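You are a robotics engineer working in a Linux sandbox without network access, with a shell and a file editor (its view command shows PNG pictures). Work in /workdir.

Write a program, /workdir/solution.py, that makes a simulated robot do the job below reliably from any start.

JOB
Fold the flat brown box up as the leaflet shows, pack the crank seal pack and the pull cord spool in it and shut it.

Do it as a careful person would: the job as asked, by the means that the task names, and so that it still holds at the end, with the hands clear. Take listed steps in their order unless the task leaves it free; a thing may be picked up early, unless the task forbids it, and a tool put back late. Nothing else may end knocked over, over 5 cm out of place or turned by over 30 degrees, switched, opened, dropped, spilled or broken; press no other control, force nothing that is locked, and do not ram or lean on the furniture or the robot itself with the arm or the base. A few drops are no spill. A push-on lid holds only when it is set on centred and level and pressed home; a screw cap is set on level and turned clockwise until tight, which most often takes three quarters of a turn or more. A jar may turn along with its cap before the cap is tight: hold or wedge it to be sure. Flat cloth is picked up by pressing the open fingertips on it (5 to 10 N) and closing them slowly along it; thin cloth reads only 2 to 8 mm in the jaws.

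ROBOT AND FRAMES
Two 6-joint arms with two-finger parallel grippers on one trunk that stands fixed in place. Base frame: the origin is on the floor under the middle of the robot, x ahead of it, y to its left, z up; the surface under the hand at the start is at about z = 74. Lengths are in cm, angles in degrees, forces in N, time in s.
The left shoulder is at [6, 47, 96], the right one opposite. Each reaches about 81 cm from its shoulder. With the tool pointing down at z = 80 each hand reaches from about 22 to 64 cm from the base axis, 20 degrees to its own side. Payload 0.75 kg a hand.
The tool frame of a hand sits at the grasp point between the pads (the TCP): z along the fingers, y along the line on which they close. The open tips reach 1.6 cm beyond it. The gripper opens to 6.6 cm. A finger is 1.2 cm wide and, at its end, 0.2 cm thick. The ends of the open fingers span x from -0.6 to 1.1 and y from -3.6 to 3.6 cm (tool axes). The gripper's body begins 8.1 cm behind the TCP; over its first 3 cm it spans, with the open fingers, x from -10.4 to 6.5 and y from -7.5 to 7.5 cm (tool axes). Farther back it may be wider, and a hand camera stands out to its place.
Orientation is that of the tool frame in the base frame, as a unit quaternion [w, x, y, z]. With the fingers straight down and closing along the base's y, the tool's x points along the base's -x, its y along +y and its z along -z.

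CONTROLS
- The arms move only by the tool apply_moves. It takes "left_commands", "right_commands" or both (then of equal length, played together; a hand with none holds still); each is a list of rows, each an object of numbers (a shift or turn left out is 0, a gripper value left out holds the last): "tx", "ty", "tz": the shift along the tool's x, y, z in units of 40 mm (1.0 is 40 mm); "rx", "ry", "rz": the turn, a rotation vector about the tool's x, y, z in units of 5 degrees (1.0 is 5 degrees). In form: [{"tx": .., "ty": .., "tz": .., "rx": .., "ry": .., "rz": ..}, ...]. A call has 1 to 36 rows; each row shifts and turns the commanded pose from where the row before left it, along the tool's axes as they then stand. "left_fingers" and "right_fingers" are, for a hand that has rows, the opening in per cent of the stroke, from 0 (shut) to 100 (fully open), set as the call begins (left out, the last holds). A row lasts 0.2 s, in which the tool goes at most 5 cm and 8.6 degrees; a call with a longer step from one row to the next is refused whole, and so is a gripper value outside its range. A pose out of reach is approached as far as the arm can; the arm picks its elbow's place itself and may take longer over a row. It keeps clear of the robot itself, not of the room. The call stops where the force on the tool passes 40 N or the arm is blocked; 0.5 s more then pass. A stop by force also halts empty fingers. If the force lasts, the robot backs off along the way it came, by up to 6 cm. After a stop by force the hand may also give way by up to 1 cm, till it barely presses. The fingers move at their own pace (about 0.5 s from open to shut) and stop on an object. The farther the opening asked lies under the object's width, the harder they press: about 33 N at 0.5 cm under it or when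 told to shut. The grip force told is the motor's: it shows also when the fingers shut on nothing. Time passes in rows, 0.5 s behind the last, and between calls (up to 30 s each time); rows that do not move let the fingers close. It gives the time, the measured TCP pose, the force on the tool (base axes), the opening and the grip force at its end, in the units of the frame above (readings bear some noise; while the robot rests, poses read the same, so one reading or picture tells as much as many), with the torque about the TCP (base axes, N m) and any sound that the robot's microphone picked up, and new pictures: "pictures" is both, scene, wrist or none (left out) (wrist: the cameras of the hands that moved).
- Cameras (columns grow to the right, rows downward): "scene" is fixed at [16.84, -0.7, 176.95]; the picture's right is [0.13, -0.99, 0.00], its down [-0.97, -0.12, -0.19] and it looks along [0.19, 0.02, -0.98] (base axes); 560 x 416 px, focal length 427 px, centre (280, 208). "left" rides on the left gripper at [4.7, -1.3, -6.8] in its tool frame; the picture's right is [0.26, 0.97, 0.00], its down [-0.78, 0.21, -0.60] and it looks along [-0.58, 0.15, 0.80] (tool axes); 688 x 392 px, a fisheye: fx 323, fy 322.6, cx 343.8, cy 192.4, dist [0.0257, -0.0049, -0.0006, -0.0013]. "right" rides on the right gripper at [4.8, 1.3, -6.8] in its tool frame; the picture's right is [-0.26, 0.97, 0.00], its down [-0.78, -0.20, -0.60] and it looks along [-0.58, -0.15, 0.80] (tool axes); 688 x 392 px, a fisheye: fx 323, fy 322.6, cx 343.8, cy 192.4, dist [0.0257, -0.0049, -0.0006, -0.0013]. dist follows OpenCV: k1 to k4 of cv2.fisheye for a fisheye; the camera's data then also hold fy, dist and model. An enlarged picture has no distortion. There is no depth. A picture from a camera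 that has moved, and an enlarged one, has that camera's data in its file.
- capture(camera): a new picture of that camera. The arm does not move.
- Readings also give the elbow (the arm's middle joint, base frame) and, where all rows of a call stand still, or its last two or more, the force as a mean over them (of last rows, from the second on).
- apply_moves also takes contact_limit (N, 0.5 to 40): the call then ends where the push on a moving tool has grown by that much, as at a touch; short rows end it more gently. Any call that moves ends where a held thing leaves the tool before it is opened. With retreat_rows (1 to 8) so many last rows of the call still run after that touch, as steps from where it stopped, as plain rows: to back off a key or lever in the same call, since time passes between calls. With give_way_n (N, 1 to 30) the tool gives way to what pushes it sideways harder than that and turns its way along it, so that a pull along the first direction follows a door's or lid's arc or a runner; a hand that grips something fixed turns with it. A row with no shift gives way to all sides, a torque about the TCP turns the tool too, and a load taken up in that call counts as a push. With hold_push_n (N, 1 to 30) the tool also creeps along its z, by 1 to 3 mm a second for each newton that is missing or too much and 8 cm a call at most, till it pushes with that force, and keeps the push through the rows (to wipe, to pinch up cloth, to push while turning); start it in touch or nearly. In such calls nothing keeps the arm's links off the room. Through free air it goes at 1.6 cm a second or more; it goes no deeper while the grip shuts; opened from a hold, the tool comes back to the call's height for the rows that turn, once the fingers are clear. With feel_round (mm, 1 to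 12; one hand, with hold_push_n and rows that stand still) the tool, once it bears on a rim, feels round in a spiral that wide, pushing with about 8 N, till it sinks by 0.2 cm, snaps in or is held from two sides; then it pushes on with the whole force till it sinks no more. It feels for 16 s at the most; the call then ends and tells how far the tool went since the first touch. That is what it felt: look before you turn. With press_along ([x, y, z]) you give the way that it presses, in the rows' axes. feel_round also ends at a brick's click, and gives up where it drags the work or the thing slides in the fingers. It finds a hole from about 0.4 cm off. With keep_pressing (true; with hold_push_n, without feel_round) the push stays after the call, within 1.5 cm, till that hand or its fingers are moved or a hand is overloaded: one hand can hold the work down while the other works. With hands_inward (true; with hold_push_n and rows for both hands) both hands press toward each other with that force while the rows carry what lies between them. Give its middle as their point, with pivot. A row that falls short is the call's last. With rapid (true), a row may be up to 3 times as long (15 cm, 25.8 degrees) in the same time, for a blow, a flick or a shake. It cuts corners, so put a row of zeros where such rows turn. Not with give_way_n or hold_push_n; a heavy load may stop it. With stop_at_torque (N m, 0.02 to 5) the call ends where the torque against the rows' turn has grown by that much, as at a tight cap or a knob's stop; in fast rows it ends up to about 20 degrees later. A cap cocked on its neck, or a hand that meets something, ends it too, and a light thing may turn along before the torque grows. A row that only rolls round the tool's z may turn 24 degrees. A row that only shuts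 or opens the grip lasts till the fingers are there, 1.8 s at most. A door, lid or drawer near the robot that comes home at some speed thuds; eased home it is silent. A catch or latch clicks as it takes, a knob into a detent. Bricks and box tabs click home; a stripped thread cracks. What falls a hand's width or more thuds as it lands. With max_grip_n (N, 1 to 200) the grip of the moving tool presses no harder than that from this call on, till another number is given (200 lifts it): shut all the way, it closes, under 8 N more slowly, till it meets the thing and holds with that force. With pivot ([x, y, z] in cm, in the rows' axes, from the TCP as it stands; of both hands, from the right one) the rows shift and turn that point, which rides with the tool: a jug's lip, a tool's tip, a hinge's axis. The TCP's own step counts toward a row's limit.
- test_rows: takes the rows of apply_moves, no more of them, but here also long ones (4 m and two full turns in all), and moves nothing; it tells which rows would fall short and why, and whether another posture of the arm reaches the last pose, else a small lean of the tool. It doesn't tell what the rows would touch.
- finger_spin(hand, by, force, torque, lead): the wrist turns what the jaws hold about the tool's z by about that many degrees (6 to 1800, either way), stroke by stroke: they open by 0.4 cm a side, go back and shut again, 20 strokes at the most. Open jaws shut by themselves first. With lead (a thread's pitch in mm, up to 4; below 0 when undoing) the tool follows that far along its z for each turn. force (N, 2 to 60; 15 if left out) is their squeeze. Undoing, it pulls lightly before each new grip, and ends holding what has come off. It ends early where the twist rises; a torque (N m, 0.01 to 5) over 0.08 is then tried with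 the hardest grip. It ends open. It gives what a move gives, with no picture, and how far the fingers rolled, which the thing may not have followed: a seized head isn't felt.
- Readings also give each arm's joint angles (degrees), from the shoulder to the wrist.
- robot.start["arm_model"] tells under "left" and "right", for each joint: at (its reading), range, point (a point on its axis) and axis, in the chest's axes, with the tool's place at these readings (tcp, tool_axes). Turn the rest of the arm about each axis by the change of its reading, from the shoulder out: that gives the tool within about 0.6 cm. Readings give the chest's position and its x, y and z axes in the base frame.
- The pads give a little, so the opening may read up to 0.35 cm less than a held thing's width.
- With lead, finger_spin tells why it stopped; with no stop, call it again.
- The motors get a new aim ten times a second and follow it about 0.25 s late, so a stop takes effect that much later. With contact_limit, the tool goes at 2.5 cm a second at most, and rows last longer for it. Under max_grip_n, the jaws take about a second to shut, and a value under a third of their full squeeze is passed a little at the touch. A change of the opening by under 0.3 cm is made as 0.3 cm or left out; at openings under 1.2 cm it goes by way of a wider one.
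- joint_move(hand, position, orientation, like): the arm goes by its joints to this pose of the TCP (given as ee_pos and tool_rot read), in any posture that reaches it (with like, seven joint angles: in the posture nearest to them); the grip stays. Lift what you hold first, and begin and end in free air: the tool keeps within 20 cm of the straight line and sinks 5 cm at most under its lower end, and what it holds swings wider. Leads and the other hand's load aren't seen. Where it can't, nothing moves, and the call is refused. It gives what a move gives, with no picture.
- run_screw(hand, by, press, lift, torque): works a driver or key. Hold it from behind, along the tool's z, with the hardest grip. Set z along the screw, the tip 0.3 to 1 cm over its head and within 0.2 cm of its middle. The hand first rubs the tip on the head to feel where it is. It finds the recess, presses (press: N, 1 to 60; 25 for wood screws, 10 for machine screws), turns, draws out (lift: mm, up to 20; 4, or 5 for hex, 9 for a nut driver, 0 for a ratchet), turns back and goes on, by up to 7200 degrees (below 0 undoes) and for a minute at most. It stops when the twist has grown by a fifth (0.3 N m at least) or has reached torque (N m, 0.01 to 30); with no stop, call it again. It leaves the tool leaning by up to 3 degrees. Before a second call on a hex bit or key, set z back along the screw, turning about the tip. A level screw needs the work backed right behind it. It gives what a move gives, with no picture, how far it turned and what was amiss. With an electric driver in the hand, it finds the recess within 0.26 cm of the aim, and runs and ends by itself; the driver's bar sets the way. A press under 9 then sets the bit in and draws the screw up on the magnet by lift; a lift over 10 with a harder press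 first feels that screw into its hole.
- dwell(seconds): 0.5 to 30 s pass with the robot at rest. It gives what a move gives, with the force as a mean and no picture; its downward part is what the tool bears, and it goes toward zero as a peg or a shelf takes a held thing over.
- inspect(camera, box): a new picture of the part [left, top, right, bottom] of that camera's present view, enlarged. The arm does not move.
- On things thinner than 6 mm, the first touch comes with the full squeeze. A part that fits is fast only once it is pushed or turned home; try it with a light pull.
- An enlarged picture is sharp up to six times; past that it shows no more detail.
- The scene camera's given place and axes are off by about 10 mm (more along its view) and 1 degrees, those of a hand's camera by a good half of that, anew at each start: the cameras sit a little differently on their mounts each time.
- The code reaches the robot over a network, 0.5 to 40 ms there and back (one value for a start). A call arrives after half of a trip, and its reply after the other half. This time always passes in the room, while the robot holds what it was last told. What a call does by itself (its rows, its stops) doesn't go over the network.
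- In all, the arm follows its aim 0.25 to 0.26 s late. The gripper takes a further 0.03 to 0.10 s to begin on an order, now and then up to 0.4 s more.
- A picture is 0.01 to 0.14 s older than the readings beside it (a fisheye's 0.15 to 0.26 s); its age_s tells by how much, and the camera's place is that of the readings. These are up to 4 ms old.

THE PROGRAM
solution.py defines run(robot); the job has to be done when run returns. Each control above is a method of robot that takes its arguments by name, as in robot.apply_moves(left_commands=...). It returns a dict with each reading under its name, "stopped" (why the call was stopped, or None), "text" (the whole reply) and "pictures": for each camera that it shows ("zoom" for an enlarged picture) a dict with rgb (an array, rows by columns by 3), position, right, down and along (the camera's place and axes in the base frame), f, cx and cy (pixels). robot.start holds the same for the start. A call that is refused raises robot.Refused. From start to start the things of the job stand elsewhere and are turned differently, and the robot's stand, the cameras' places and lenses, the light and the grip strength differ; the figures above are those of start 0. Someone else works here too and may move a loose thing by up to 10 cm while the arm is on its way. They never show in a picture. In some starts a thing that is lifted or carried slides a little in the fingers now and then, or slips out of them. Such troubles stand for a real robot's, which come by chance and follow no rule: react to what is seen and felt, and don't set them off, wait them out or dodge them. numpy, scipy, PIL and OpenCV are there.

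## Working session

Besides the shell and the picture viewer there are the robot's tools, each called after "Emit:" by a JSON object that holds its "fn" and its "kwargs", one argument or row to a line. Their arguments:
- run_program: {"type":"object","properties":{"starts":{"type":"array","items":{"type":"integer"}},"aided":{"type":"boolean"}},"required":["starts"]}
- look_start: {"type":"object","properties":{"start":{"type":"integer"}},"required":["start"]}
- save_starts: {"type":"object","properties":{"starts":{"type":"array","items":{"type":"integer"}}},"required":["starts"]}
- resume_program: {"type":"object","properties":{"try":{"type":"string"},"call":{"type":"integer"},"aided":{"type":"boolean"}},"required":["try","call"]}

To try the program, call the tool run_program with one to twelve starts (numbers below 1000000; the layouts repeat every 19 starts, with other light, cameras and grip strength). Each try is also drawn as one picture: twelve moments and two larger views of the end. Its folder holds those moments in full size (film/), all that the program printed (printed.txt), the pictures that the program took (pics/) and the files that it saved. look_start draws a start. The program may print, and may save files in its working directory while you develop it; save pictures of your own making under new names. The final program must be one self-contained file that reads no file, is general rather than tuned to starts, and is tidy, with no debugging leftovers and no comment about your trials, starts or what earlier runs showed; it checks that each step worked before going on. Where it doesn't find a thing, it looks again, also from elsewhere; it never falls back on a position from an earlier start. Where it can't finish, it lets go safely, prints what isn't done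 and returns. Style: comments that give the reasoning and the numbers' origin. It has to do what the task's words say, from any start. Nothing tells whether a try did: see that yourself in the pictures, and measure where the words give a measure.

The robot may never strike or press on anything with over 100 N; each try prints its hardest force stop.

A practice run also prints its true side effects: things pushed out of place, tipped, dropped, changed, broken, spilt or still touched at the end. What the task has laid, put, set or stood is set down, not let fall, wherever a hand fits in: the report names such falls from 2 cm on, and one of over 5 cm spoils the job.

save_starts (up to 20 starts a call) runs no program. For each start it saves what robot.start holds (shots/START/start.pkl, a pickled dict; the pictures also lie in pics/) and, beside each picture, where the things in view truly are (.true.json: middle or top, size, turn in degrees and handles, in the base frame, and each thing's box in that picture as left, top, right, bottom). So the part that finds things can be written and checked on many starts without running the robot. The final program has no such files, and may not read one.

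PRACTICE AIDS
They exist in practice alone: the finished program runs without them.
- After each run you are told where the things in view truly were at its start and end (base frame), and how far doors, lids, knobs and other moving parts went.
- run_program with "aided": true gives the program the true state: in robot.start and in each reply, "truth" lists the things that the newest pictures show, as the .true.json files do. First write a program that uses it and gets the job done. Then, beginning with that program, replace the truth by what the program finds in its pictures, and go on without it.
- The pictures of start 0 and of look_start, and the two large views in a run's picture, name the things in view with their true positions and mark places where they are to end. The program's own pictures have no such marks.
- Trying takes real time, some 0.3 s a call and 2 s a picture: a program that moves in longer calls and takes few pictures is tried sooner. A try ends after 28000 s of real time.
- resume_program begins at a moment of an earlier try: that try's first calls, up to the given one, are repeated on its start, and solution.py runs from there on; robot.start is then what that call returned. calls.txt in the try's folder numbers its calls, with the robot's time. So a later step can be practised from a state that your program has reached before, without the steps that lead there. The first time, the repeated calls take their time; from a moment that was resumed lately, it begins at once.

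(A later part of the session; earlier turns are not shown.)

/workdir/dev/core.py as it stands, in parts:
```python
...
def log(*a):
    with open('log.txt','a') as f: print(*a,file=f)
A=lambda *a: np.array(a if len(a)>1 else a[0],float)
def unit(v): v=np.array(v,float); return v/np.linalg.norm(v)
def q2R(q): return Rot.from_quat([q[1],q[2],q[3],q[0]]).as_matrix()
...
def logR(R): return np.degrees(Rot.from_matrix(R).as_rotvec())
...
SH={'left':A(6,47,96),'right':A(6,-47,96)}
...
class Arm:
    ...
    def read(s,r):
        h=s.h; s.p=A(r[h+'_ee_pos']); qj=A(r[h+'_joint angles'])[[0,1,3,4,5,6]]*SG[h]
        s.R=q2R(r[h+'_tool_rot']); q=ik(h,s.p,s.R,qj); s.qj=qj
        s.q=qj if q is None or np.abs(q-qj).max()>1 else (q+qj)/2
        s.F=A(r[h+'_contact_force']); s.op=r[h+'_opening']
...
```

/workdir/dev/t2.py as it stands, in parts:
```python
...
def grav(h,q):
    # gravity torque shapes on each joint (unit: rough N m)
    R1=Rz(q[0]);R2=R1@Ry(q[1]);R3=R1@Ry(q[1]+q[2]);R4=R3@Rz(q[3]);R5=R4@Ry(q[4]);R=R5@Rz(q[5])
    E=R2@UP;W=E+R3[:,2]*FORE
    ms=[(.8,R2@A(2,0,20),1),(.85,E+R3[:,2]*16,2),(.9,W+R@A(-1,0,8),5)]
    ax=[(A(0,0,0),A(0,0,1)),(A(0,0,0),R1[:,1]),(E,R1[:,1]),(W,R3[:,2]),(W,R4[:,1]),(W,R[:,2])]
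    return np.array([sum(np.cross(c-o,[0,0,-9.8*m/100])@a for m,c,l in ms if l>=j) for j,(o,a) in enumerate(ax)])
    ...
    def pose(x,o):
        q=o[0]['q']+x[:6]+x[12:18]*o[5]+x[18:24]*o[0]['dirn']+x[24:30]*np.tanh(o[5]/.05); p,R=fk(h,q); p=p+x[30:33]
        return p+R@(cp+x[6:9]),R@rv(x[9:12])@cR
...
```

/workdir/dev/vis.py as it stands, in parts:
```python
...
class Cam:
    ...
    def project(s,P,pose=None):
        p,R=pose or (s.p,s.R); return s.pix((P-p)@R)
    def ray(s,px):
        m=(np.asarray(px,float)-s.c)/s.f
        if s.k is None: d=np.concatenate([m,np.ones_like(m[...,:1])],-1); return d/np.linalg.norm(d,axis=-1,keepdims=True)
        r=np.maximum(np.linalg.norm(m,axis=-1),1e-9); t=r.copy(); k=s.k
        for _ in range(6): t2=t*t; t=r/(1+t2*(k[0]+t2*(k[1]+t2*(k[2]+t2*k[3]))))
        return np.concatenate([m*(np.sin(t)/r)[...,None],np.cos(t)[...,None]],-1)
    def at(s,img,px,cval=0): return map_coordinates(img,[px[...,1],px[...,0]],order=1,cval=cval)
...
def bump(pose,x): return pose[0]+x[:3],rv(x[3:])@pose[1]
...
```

View /workdir/pics/z.png

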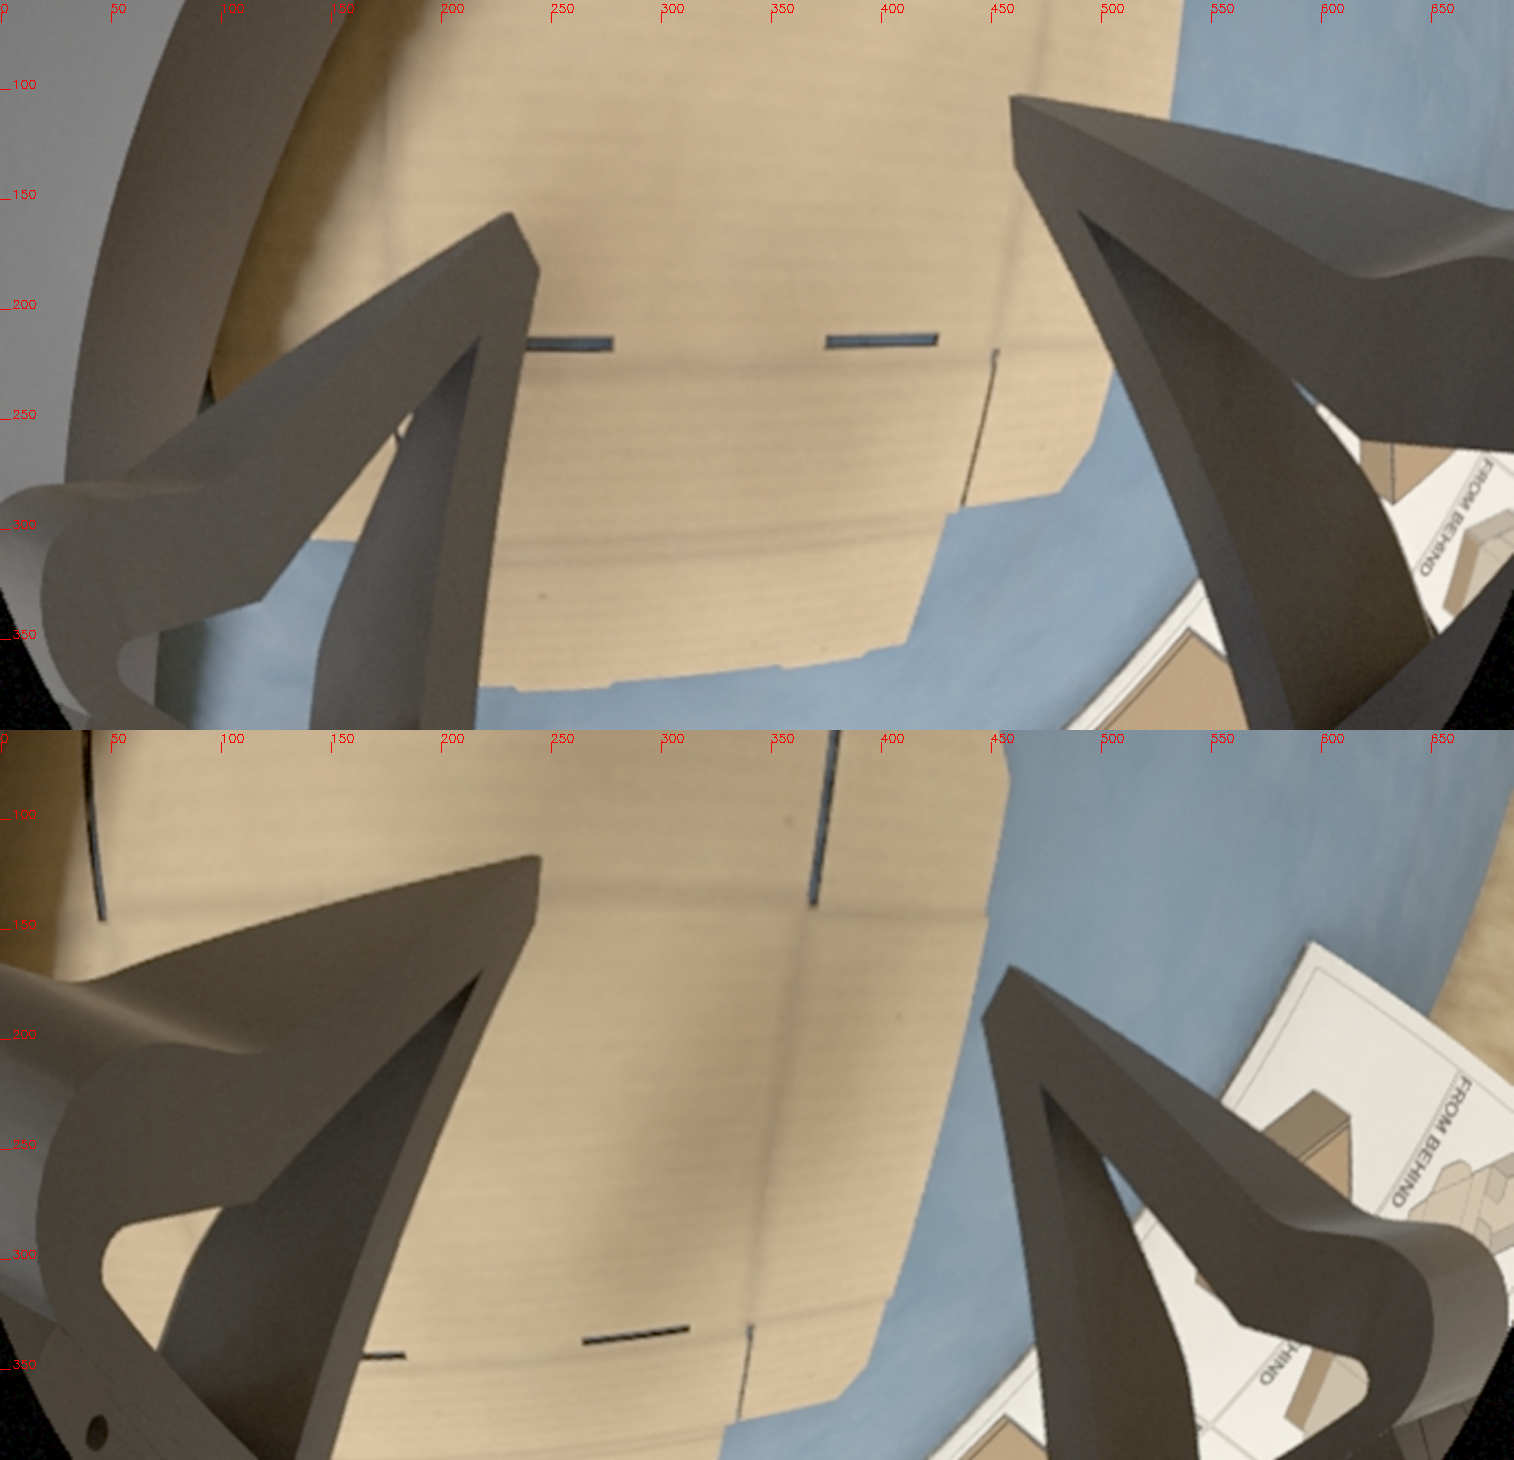

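```bash
cd /workdir/dev; cat > t3.py <<'E'
from vis import *
from scipy.optimize import least_squares
def mount(st,h):
    cam=Cam(st['pictures'][h]); p=A(st[h+'_ee_pos']);R=q2R(st[h+'_tool_rot']); return cam,R.T@(cam.p-p),R.T@cam.R
S=[pickle.load(open(f'../shots/{i}/start.pkl','rb')) for i in range(19)]
for h in SH:
    M=[mount(s,h) for s in S]; print(h,np.mean([m[1] for m in M],0),np.std([m[1] for m in M],0),np.std([logR(m[2]@M[0][2].T) for m in M],0),np.mean([m[0].f for m in M],0),np.std([m[0].f for m in M],0),np.std([m[0].c for m in M],0),M[3][0].k, [s[h+'_opening'] for s in S[:5]])
    print(np.round(Rot.from_matrix([m[2] for m in M]).mean().as_matrix().T,4).tolist())
# geometry: P1(x,z) P2(x,z) on inner plane; L3 slope; L1 start offset y, slopes
def model(g,sg,op):
    y=op/2; P1=A(g[0],y,g[1]);P2=A(g[2],y,g[3]); out=[]
    for a,b,n in((P2+A(-g[4],0,-1)*.3,P2+A(-g[4],0,-1)*5,12),(P1+(P2-P1)*.2,P1+(P2-P1)*.8,5),(P1+A(0,g[5],0)+A(g[6],g[7],-1)*.3,P1+A(0,g[5],0)+A(g[6],g[7],-1)*3.2,10)):
        for t in np.linspace(0,1,n): out.append(np.r_[(a+(b-a)*t),unit(b-a)]*[1,sg,1,1,sg,1])
    return np.array(out)
def meas(cam,pose,g,op,reach):
    M=np.vstack([model(g,s,op) for s in(1,-1)]); P=M[:,:3]; x=cam.project(P,pose); t=cam.project(P+.02*M[:,3:],pose)-x; n=np.c_[t[:,1],-t[:,0]]; n/=np.linalg.norm(n,axis=1)[:,None]
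    cen=cam.project(np.array([[.3,np.sign(p[1])*op/2,min(p[2],.8)] for p in P]),pose); n*=np.sign(((x-cen)*n).sum(1))[:,None]
    s=np.arange(-reach-2,reach+2.01,.5); L=cam.at(np.log(cam.sum+20),x[:,None]+s[None,:,None]*n[:,None],np.nan); I=np.exp(L)
    g1=np.nan_to_num(L[:,6:]-L[:,:-6]); j=(g1*np.exp(-.3*(s[3:-3]/reach)**2)).argmax(1); good=g1[np.arange(len(P)),j]>.3
    d=np.maximum(np.nan_to_num(I[:,4:-2]-I[:,2:-4]),0)*(np.abs(np.arange(g1.shape[1])[None]-j[:,None])<=4); d=d**2
    return good,x+n*((d*s[3:-3]).sum(1)/(d.sum(1)+1e-9))[:,None],n
cam,p,R=mount(S[3],'right'); pose=bump((p,R),A(-.24,-.15,.23,0,0,0))
def res(g):
    out=[]
    for sg,pk in((-1,[(232,156),(245,183),(100,238),(218,380)]),(1,[(459,103),(461,136),(650,147),(566,388)])):
        out+=list(cam.project(A(g[0],sg*3.3,g[1]),pose)-pk[0])+list(cam.project(A(g[2],sg*3.3,g[3]),pose)-pk[1]); M=model(g,sg,6.6)
        for m,k in((M[-1],pk[2]),(M[0],pk[3])): out.append(np.cross(unit(np.cross(m[:3]-pose[0],m[3:])),[0,0,0]).sum()+300*unit(np.cross(m[:3]-pose[0],m[3:]))@(pose[1]@cam.ray(k)))
    return np.r_[out,(g[5]-.15)*20]
g=least_squares(res,A(.5,1.6,-.5,1.6,.1,.15,.3,.3)).x; print(g)
V=[(mount(s,h),s[h+'_opening']) for s in S for h in SH]; X=np.zeros((len(V),6)); sig=A(.45,.45,.45,.5,.5,.5)
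def one(i,g,ob):
    (cam,p,R),op=V[i]; good,m,n=ob; P=np.vstack([model(g,s,op) for s in(1,-1)])[:,:3]
    return lambda x:np.r_[((cam.project(P,bump((p,R),x))-m)*n).sum(1)[good]/.5,x/sig]
for i in range(len(V)):
    (cam,p,R),op=V[i]; best=None; rng=np.random.default_rng(0)
    for k in range(12):
        x=np.r_[rng.normal(0,.4,3),0,0,0]*(k>0)
        for reach in(30,15,8,4):
            ob=meas(cam,bump((p,R),x),g,op,reach); r=least_squares(one(i,g,ob),x,loss='cauchy',f_scale=max(2,reach/2),max_nfev=8); x=r.x
        sc=(np.abs(r.fun[:-6])<3).sum()
        if best is None or sc>best[0]: best=(sc,x)
        if sc>44: break
    X[i]=best[1]
for it in range(3):
    OB=[meas(V[i][0][0],bump(V[i][0][1:],X[i]),g,V[i][1],3) for i in range(len(V))]
    def solve(g):
        rs=[least_squares(one(i,g,OB[i]),X[i],loss='soft_l1',max_nfev=6) for i in range(len(V))]; return rs
    from scipy.sparse import lil_matrix
    def tot(z): return np.concatenate([one(i,z[:8],OB[i])(z[8+6*i:14+6*i]) for i in range(len(V))])
    sp=lil_matrix((len(tot(np.r_[g,X.ravel()])),8+X.size)); k=0
    for i in range(len(V)): n=OB[i][0].sum()+6; sp[k:k+n,:8]=1; sp[k:k+n,8+6*i:14+6*i]=1; k+=n
    r=least_squares(tot,np.r_[g,X.ravel()],jac_sparsity=sp,loss='soft_l1',max_nfev=25,x_scale='jac'); g=r.x[:8]; X=r.x[8:].reshape(-1,6); print(np.round(g,3),np.median(np.abs(r.fun))*.5)
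print([int(o[0].sum()) for o in OB]); print(X.mean(0),X.std(0)); print('st3 r',X[7],'st4 r',X[9])
E
time python3 t3.py
```

```text
left [ 4.75 -1.26 -6.81] [0.05 0.04 0.04] [0.06 0.08 0.05] [323.  322.6] [0. 0.] [0. 0.] [ 0.03 -0.   -0.   -0.  ] [6.59, 6.59, 6.6, 6.61, 6.6]
[[0.256, 0.9667, -0.0003], [-0.7758, 0.2053, -0.5966], [-0.5767, 0.1529, 0.8025]]
right [ 4.73  1.26 -6.7 ] [0.09 0.09 0.02] [0.08 0.08 0.05] [323.  322.6] [0. 0.] [0. 0.] [ 0.03 -0.   -0.   -0.  ] [6.59, 6.59, 6.6, 6.61, 6.6]
[[-0.2561, 0.9667, 0.0001], [-0.7758, -0.2054, -0.5966], [-0.5767, -0.1529, 0.8025]]
[ 0.96  1.55 -0.11  1.61  0.17  0.15  0.28  0.19]
[ 0.92  1.56 -0.09  1.58  0.17  0.12  0.26  0.23] 0.1414625290861073
[ 0.92  1.56 -0.09  1.58  0.17  0.12  0.26  0.23] 0.14576245841328472
[ 0.92  1.56 -0.09  1.58  0.17  0.12  0.26  0.24] 0.1454967777503121
[54, 52, 54, 52, 54, 52, 54, 54, 54, 54, 54, 50, 54, 51, 54, 54, 54, 54, 54, 50, 54, 54, 54, 49, 53, 50, 50, 52, 54, 50, 54, 52, 54, 49, 54, 52, 54, 47]
[ 0.01 -0.08 -0.01  0.23  0.03  0.1 ] [0.34 0.43 0.67 1.89 0.54 0.78]
st3 r [-0.22 -0.54  0.2  -1.32 -0.33 -0.99] st4 r [ 0.2   0.27 -1.26 -2.43  0.17 -1.21]
real	0m37.264s
user	0m36.565s
sys	0m0.735s
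```

```bash
cd /workdir/dev; python3 - <<'E'
s=open('t3.py').read()
s=s.replace("y=op/2; P1=A(g[0],y,g[1]);P2=A(g[2],y,g[3])","y=op/2+g[9]; P1=A(g[0],y,g[1]);P2=A(g[2],y,g[3])").replace("A(-g[4],0,-1)","A(-g[4],g[8],-1)")
s=s.replace("A(.5,1.6,-.5,1.6,.1,.15,.3,.3)).x;","A(.5,1.6,-.5,1.6,.1,.15,.3,.3,0,0)).x; g[8:]=0;").replace("(g[5]-.15)*20]","(g[5]-.15)*20,g[8:]*1000]")
s=s.replace("z[:8]","z[:10]").replace("z[8+6*i:14+6*i]","z[10+6*i:16+6*i]").replace("8+X.size","10+X.size").replace("sp[k:k+n,:8]=1; sp[k:k+n,8+6*i:14+6*i]","sp[k:k+n,:10]=1; sp[k:k+n,10+6*i:16+6*i]").replace("g=r.x[:8]; X=r.x[8:]","g=r.x[:10]; X=r.x[10:]")
s=s.replace("print(X.mean(0),X.std(0));","print(X[::2].mean(0),X[::2].std(0),X[1::2].mean(0),X[1::2].std(0),g.round(3).tolist());")
open('t3.py','w').write(s)
E
python3 t3.py | tail -5
```

```text
[ 1.41  0.39  0.56  0.39  0.35  0.23  0.21  0.41  0.1  -0.44] 0.09110505117930878
[ 1.67 -0.16  0.88 -0.16  0.35  0.2   0.21  0.42  0.1  -0.66] 0.09257285514096725
[53, 49, 54, 53, 54, 52, 54, 51, 54, 54, 51, 52, 53, 50, 54, 54, 53, 53, 54, 48, 53, 50, 54, 48, 53, 50, 49, 52, 53, 50, 53, 51, 54, 49, 54, 50, 53, 50]
[ 0.08  0.14 -0.03  0.03 -0.05 -0.06] [0.32 0.27 0.46 0.33 0.28 0.36] [-0.07 -0.33  0.01  0.04  0.05  0.06] [0.31 0.36 0.6  0.31 0.23 0.27] [1.667, -0.163, 0.884, -0.156, 0.353, 0.196, 0.206, 0.418, 0.097, -0.662]
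st3 r [-0.21 -0.48  0.12  0.11 -0.18 -0.46] st4 r [ 0.14  0.44 -0.98  0.18  0.02 -0.2 ]
```

```bash
cd /workdir/dev; sed -i 's/for i in range(len(V))\])$/for i in range(len(V))])/; s/    y=op\/2+g\[9\];/    y=op\/2+g[9]; g=g.copy(); g[1]=g[3]=1.6;/' t3.py; python3 t3.py | tail -3
```

```text
[54, 50, 54, 53, 54, 52, 54, 51, 54, 54, 53, 49, 54, 51, 54, 54, 54, 54, 54, 50, 54, 53, 54, 48, 53, 51, 52, 53, 54, 48, 54, 52, 54, 48, 54, 52, 53, 48]
[ 0.11 -0.14  0.04  0.05 -0.04 -0.05] [0.39 0.33 0.57 0.34 0.28 0.37] [-0.08 -0.09  0.11  0.04  0.04  0.07] [0.39 0.44 0.75 0.31 0.24 0.28] [0.896, 1.554, -0.079, 1.592, 0.353, 0.256, 0.208, 0.41, 0.096, 0.004]
st3 r [-0.23 -0.27  0.26  0.1  -0.17 -0.47] st4 r [ 0.19  0.81 -1.13  0.1   0.04 -0.23]
```

```bash
cd /workdir/dev
cat > t4.py <<'E'
from vis import *
ims=[]
for i in(14,8,5,1):
    s=pickle.load(open(f'../shots/{i}/start.pkl','rb')); c=Cam(s['pictures']['scene']); im=(255*(c.rgb/255)**.6).astype('u1'); im=cv2.resize(im,None,fx=1.5,fy=1.5)
    for x,z,col in((16,91.2,(255,0,0)),(18,91.2,(255,255,0)),(16,81,(0,255,0)),(20,74,(0,255,255))):
        P=np.array([[x,y,z] for y in range(-40,70,2)]); ok_=((P-c.p)@c.R)[:,2]>10
        for p in c.project(P[ok_]): cv2.circle(im,tuple(np.int32(p*1.5)),1,col,-1)
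    ims.append(im[...,::-1])
cv2.imwrite('../pics/z.png',np.vstack([np.hstack(ims[:2]),np.hstack(ims[2:])]))
E
python3 t4.py
```

```text
(no output)
```

View /workdir/pics/z.png

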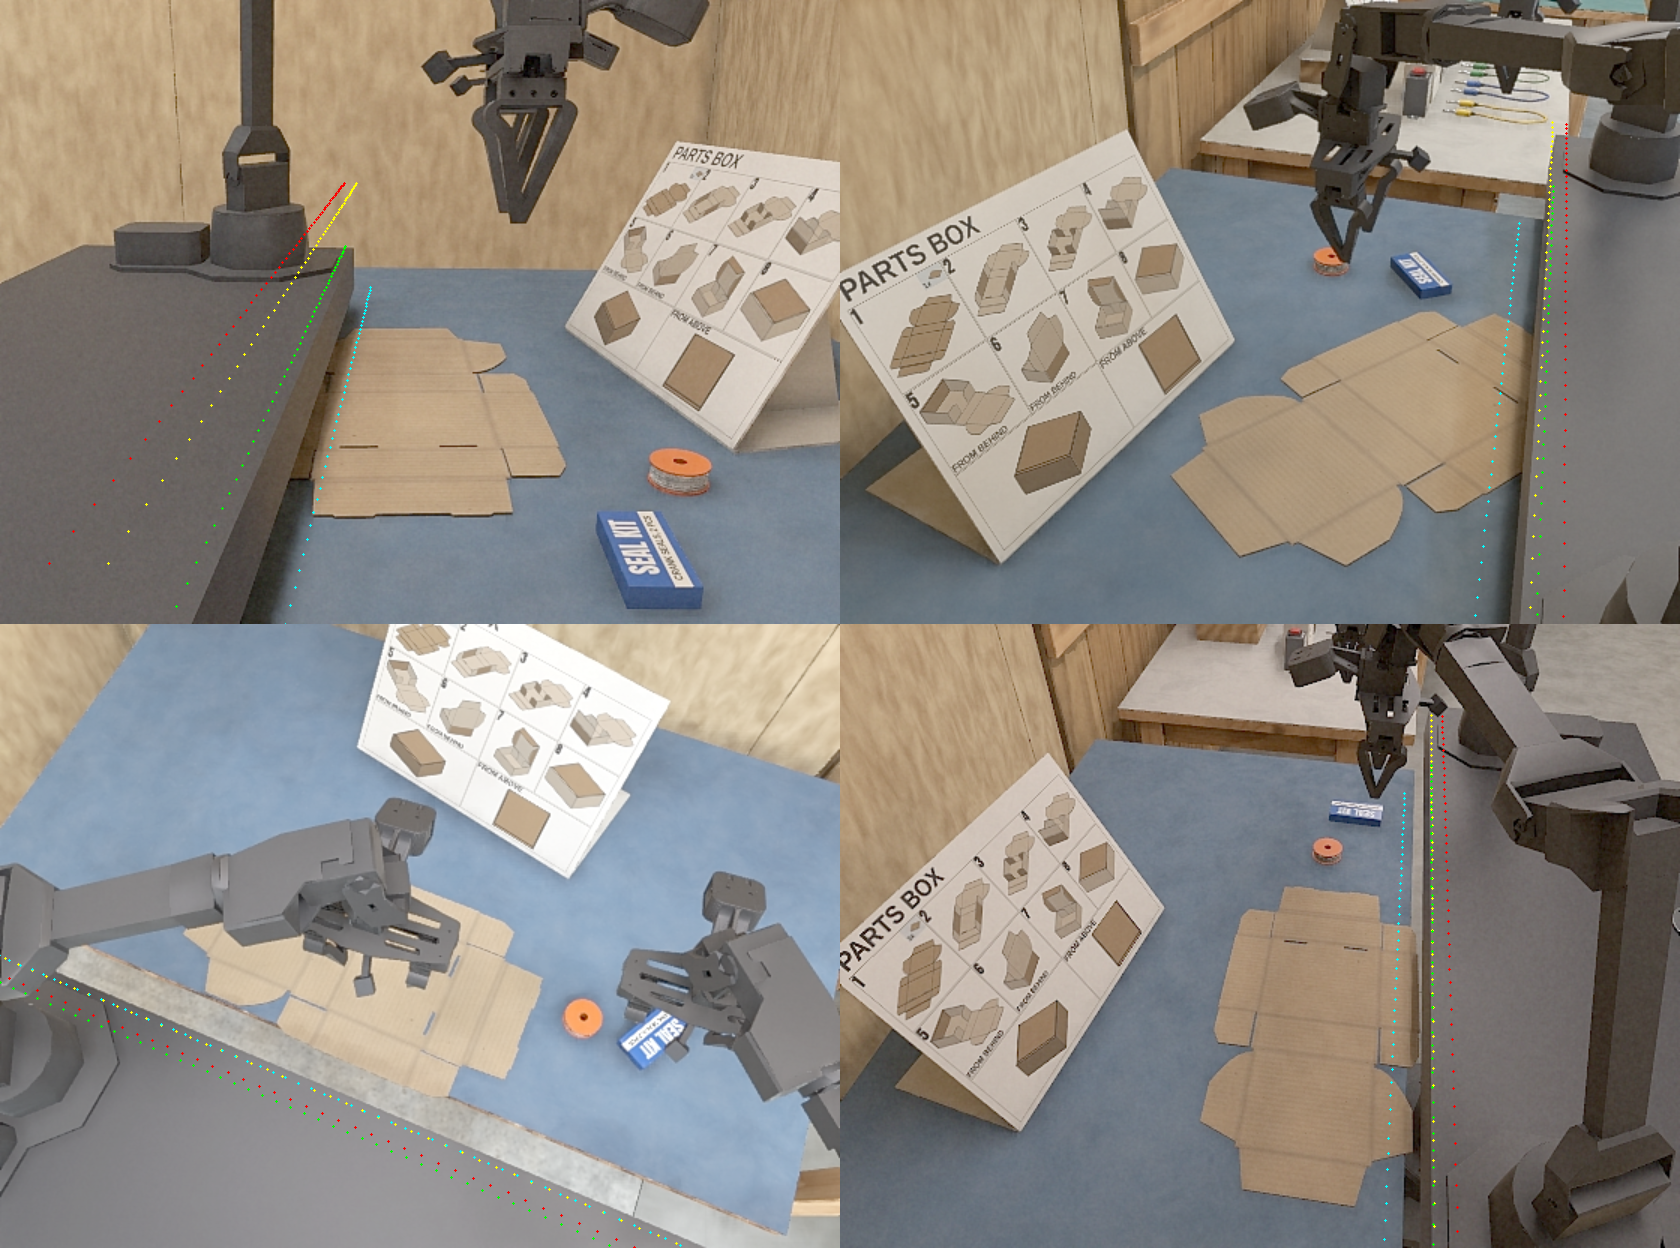

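```bash
cd /workdir/dev; cat > t5.py <<'E'
from vis import *
ims=[];S=3.6
xx,yy=np.meshgrid(np.arange(80,8,-1/S),np.arange(75,-55,-1/S),indexing='ij')
for i in range(19):
    s=pickle.load(open(f'../shots/{i}/start.pkl','rb')); c=Cam(s['pictures']['scene'])
    px=c.project(np.stack([xx,yy,xx*0+74],-1)).astype('f4'); im=cv2.remap(c.rgb.astype('u1'),px[...,0],px[...,1],cv2.INTER_LINEAR)
    for x in(20,30,40,50,60): im[int((80-x)*S),::3]=255
    for y in(-40,-20,0,20,40): im[::3,int((75-y)*S)]=255 if y else (255,0,0)
    cv2.putText(im,str(i),(5,20),0,.7,(255,255,0),2); ims.append(im[...,::-1])
ims.append(ims[0]*0)
cv2.imwrite('../pics/z.png',np.vstack([np.hstack(ims[k:k+4]) for k in range(0,20,4)]))
E
python3 t5.py
```

```text
(no output)
```

View /workdir/pics/z.png

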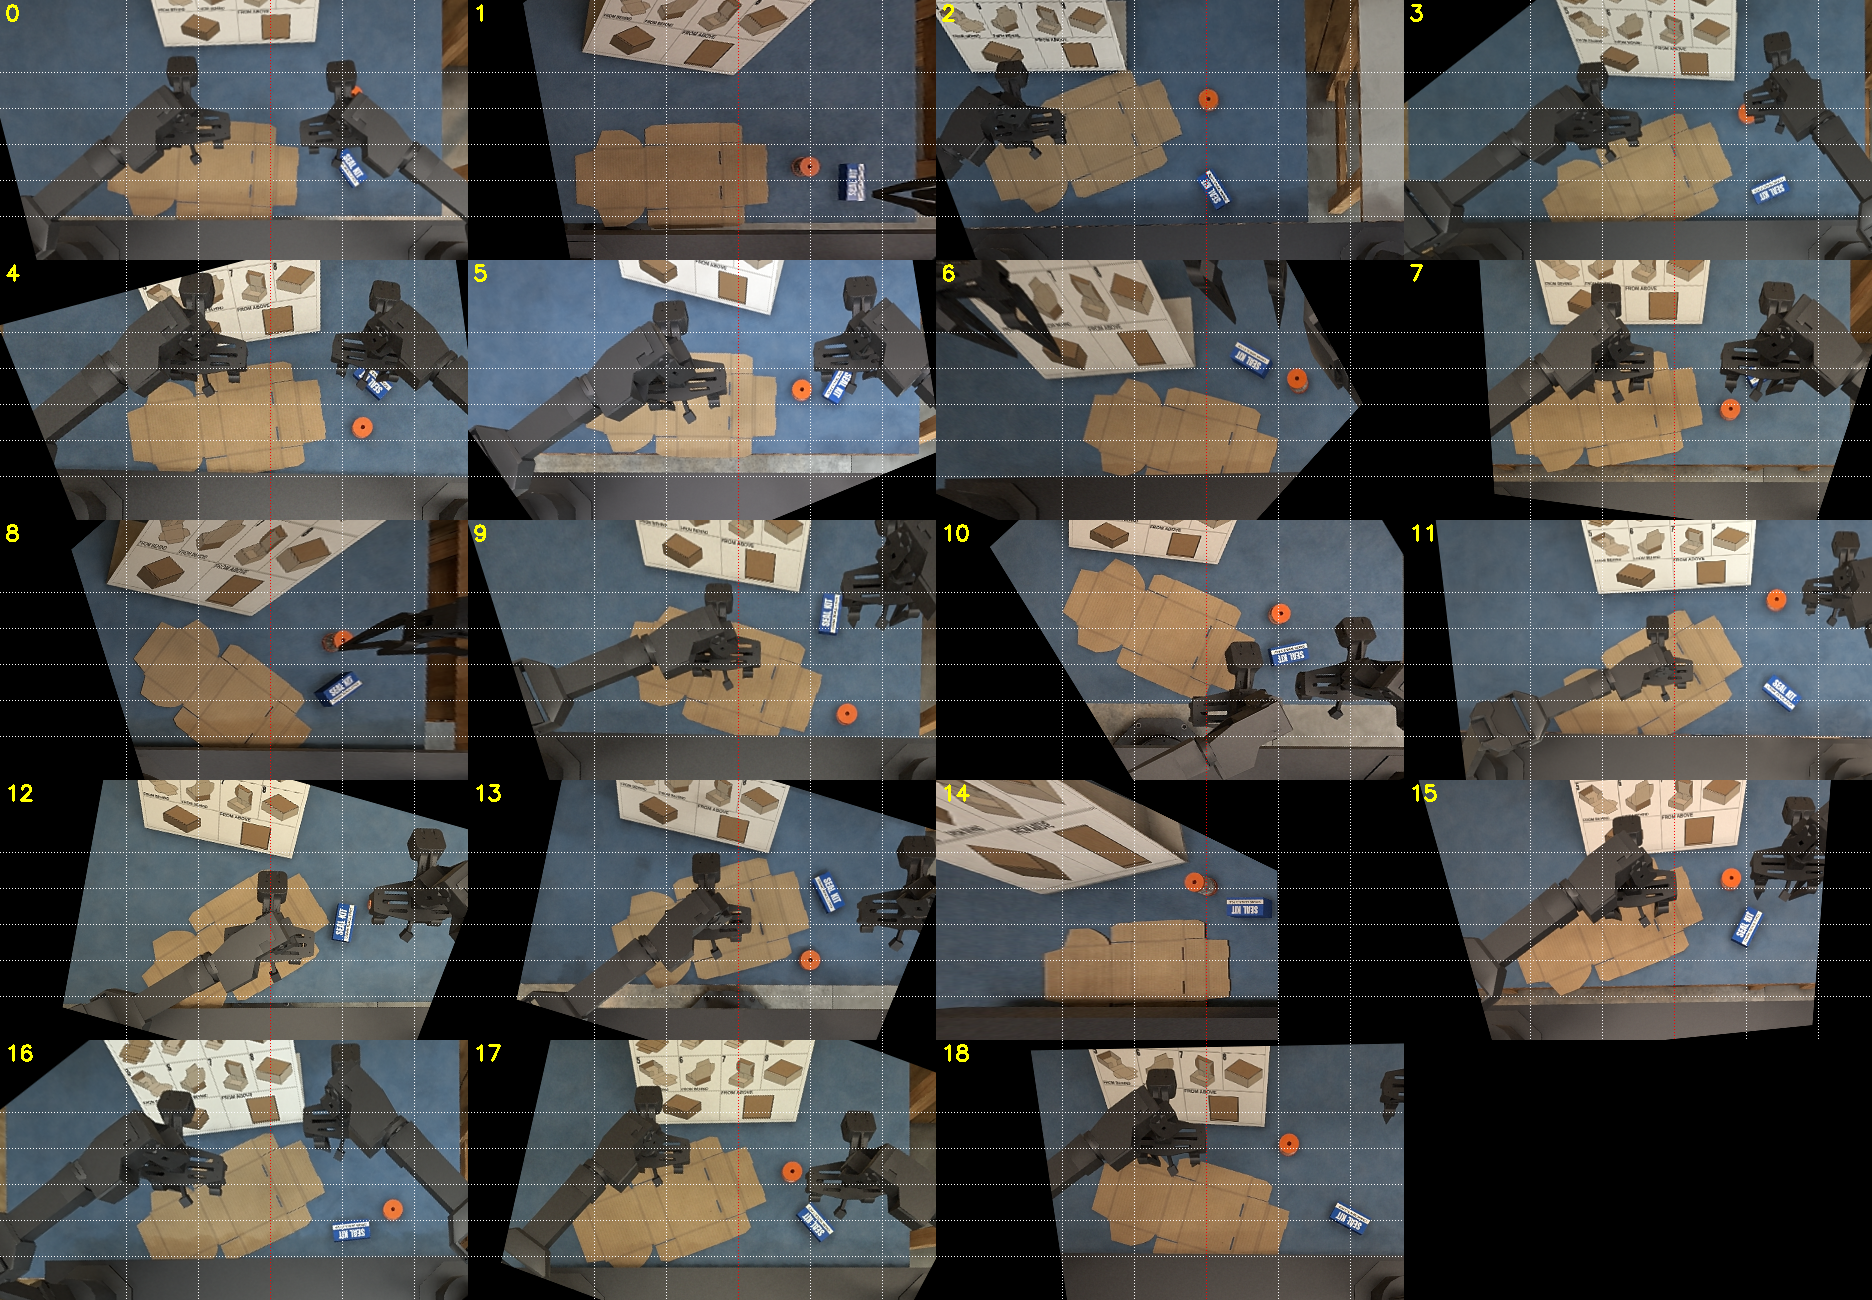

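```bash
cd /workdir/dev
python3 -c "
from t2 import *
for s in (3,4):
  H=pickle.load(open(f'../runs/006_start{s}/hist.pkl','rb')); h='right'
  X=[(c[h]['q']-c[h]['qc'],c[h]['dirn'],grav(h,c[h]['q'])) for c,r in H if h in c and r['pictures']]
  for j in range(6):
    for sg in(1,-1):
      print(s,j,sg,' '.join('%.2f:%.2f'%x for x in sorted((g[j],e[j]) for e,d,g in X if d[j]==sg)))
"
```

```text
3 0 1 0.00:-0.41 0.00:-0.31 0.00:-0.30 0.00:-0.29 0.00:-0.25 0.00:-0.21 0.00:-0.20 0.00:-0.19 0.00:-0.17 0.00:-0.16
3 0 -1 0.00:-0.02 0.00:0.03 0.00:0.03 0.00:0.04 0.00:0.07 0.00:0.07 0.00:0.11
3 1 1 8.02:-0.31 8.84:-0.24 9.33:-0.11 9.38:-0.03 9.41:-0.17 9.52:-0.50 9.54:0.11 9.66:-0.13 9.75:-0.18
3 1 -1 3.78:0.84 7.47:1.68 7.74:1.91 7.78:1.76 7.97:1.78 8.30:2.15 8.65:2.24 9.17:1.91
3 2 1 3.43:-0.79 3.43:-0.05 3.50:-0.25 3.52:0.04 3.61:-0.07 3.79:-0.43 3.88:0.08 3.96:-0.36
3 2 -1 3.59:0.67 3.69:0.97 3.73:-0.08 3.81:0.43 3.87:0.32 3.90:0.71 3.92:0.28 3.93:0.92 3.96:0.78
3 3 1 -0.43:-0.36 -0.37:-1.01 -0.21:-0.60 -0.14:-0.21 -0.07:-0.88 -0.05:-0.68 -0.04:-0.82 -0.02:-0.38 0.16:-0.89 0.16:-0.31
3 3 -1 -0.15:-0.15 -0.11:-0.37 0.09:-0.33 0.12:-0.33 0.17:-0.36 0.26:-0.33
3 4 1 -0.11:-0.36 -0.09:0.24 -0.04:-0.25 -0.01:-0.06 0.03:-0.35 0.05:0.04 0.07:-0.15 0.08:0.15 0.08:-0.07
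3 4 -1 -0.18:0.36 0.13:0.48 0.15:0.06 0.22:0.28 0.24:0.61 0.26:0.26 0.27:0.11 0.33:0.26
3 5 1 -0.03:-0.35 0.00:-0.35 0.01:0.03 0.02:-0.25 0.02:-0.41 0.02:-0.06 0.02:0.25 0.04:-0.27 0.04:0.28 0.04:0.08
3 5 -1 -0.02:0.04 -0.02:0.38 -0.01:0.22 -0.00:0.33 0.01:0.21 0.02:0.37 0.06:-0.07
4 0 1 0.00:-0.28 0.00:-0.26 0.00:-0.26 0.00:-0.24 0.00:-0.22 0.00:-0.21 0.00:-0.21 0.00:-0.18 0.00:-0.14
4 0 -1 0.00:-0.16 0.00:-0.09 0.00:-0.03 0.00:0.01 0.00:0.03 0.00:0.04 0.00:0.04 0.00:0.06
4 1 1 8.04:-0.23 8.85:-0.36 9.35:-0.02 9.37:-0.26 9.42:-0.06 9.53:-0.17 9.56:-0.20 9.67:-0.15 9.76:-0.22
4 1 -1 3.78:0.76 7.51:2.06 7.75:2.03 7.81:1.98 7.99:2.04 8.29:2.12 8.63:2.07 9.20:2.29
4 2 1 3.43:-0.56 3.44:-0.41 3.50:-0.07 3.52:-0.26 3.61:-0.49 3.79:-0.21 3.88:-0.32 3.96:-0.12
4 2 -1 3.60:0.26 3.71:0.16 3.74:0.04 3.81:0.16 3.87:-0.19 3.92:0.18 3.93:0.40 3.95:0.59 3.97:0.28
4 3 1 -0.44:-0.36 -0.37:-0.72 -0.21:-0.69 -0.14:-0.07 -0.07:-0.89 -0.06:-0.52 -0.04:-0.84 -0.02:-0.47 0.16:-1.43 0.17:-0.31
4 3 -1 -0.15:-0.24 -0.10:-0.38 0.10:-0.59 0.12:-0.45 0.17:-0.32 0.26:-0.17
4 4 1 -0.11:-0.26 -0.08:-0.07 -0.04:-0.01 -0.01:0.32 0.04:-0.14 0.06:-0.10 0.08:0.00 0.09:-0.04
4 4 -1 -0.18:0.14 0.08:-0.01 0.14:0.20 0.15:0.30 0.22:0.23 0.24:0.04 0.25:0.42 0.28:0.01 0.32:0.55
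4 5 1 -0.03:-0.32 0.01:0.50 0.02:-0.04 0.02:-0.12 0.02:-0.12 0.02:0.27 0.04:0.28 0.04:0.19 0.04:1.03
4 5 -1 -0.02:0.48 -0.02:0.34 -0.01:0.34 -0.00:0.39 0.00:-0.04 0.01:0.29 0.02:0.27 0.06:0.23
```

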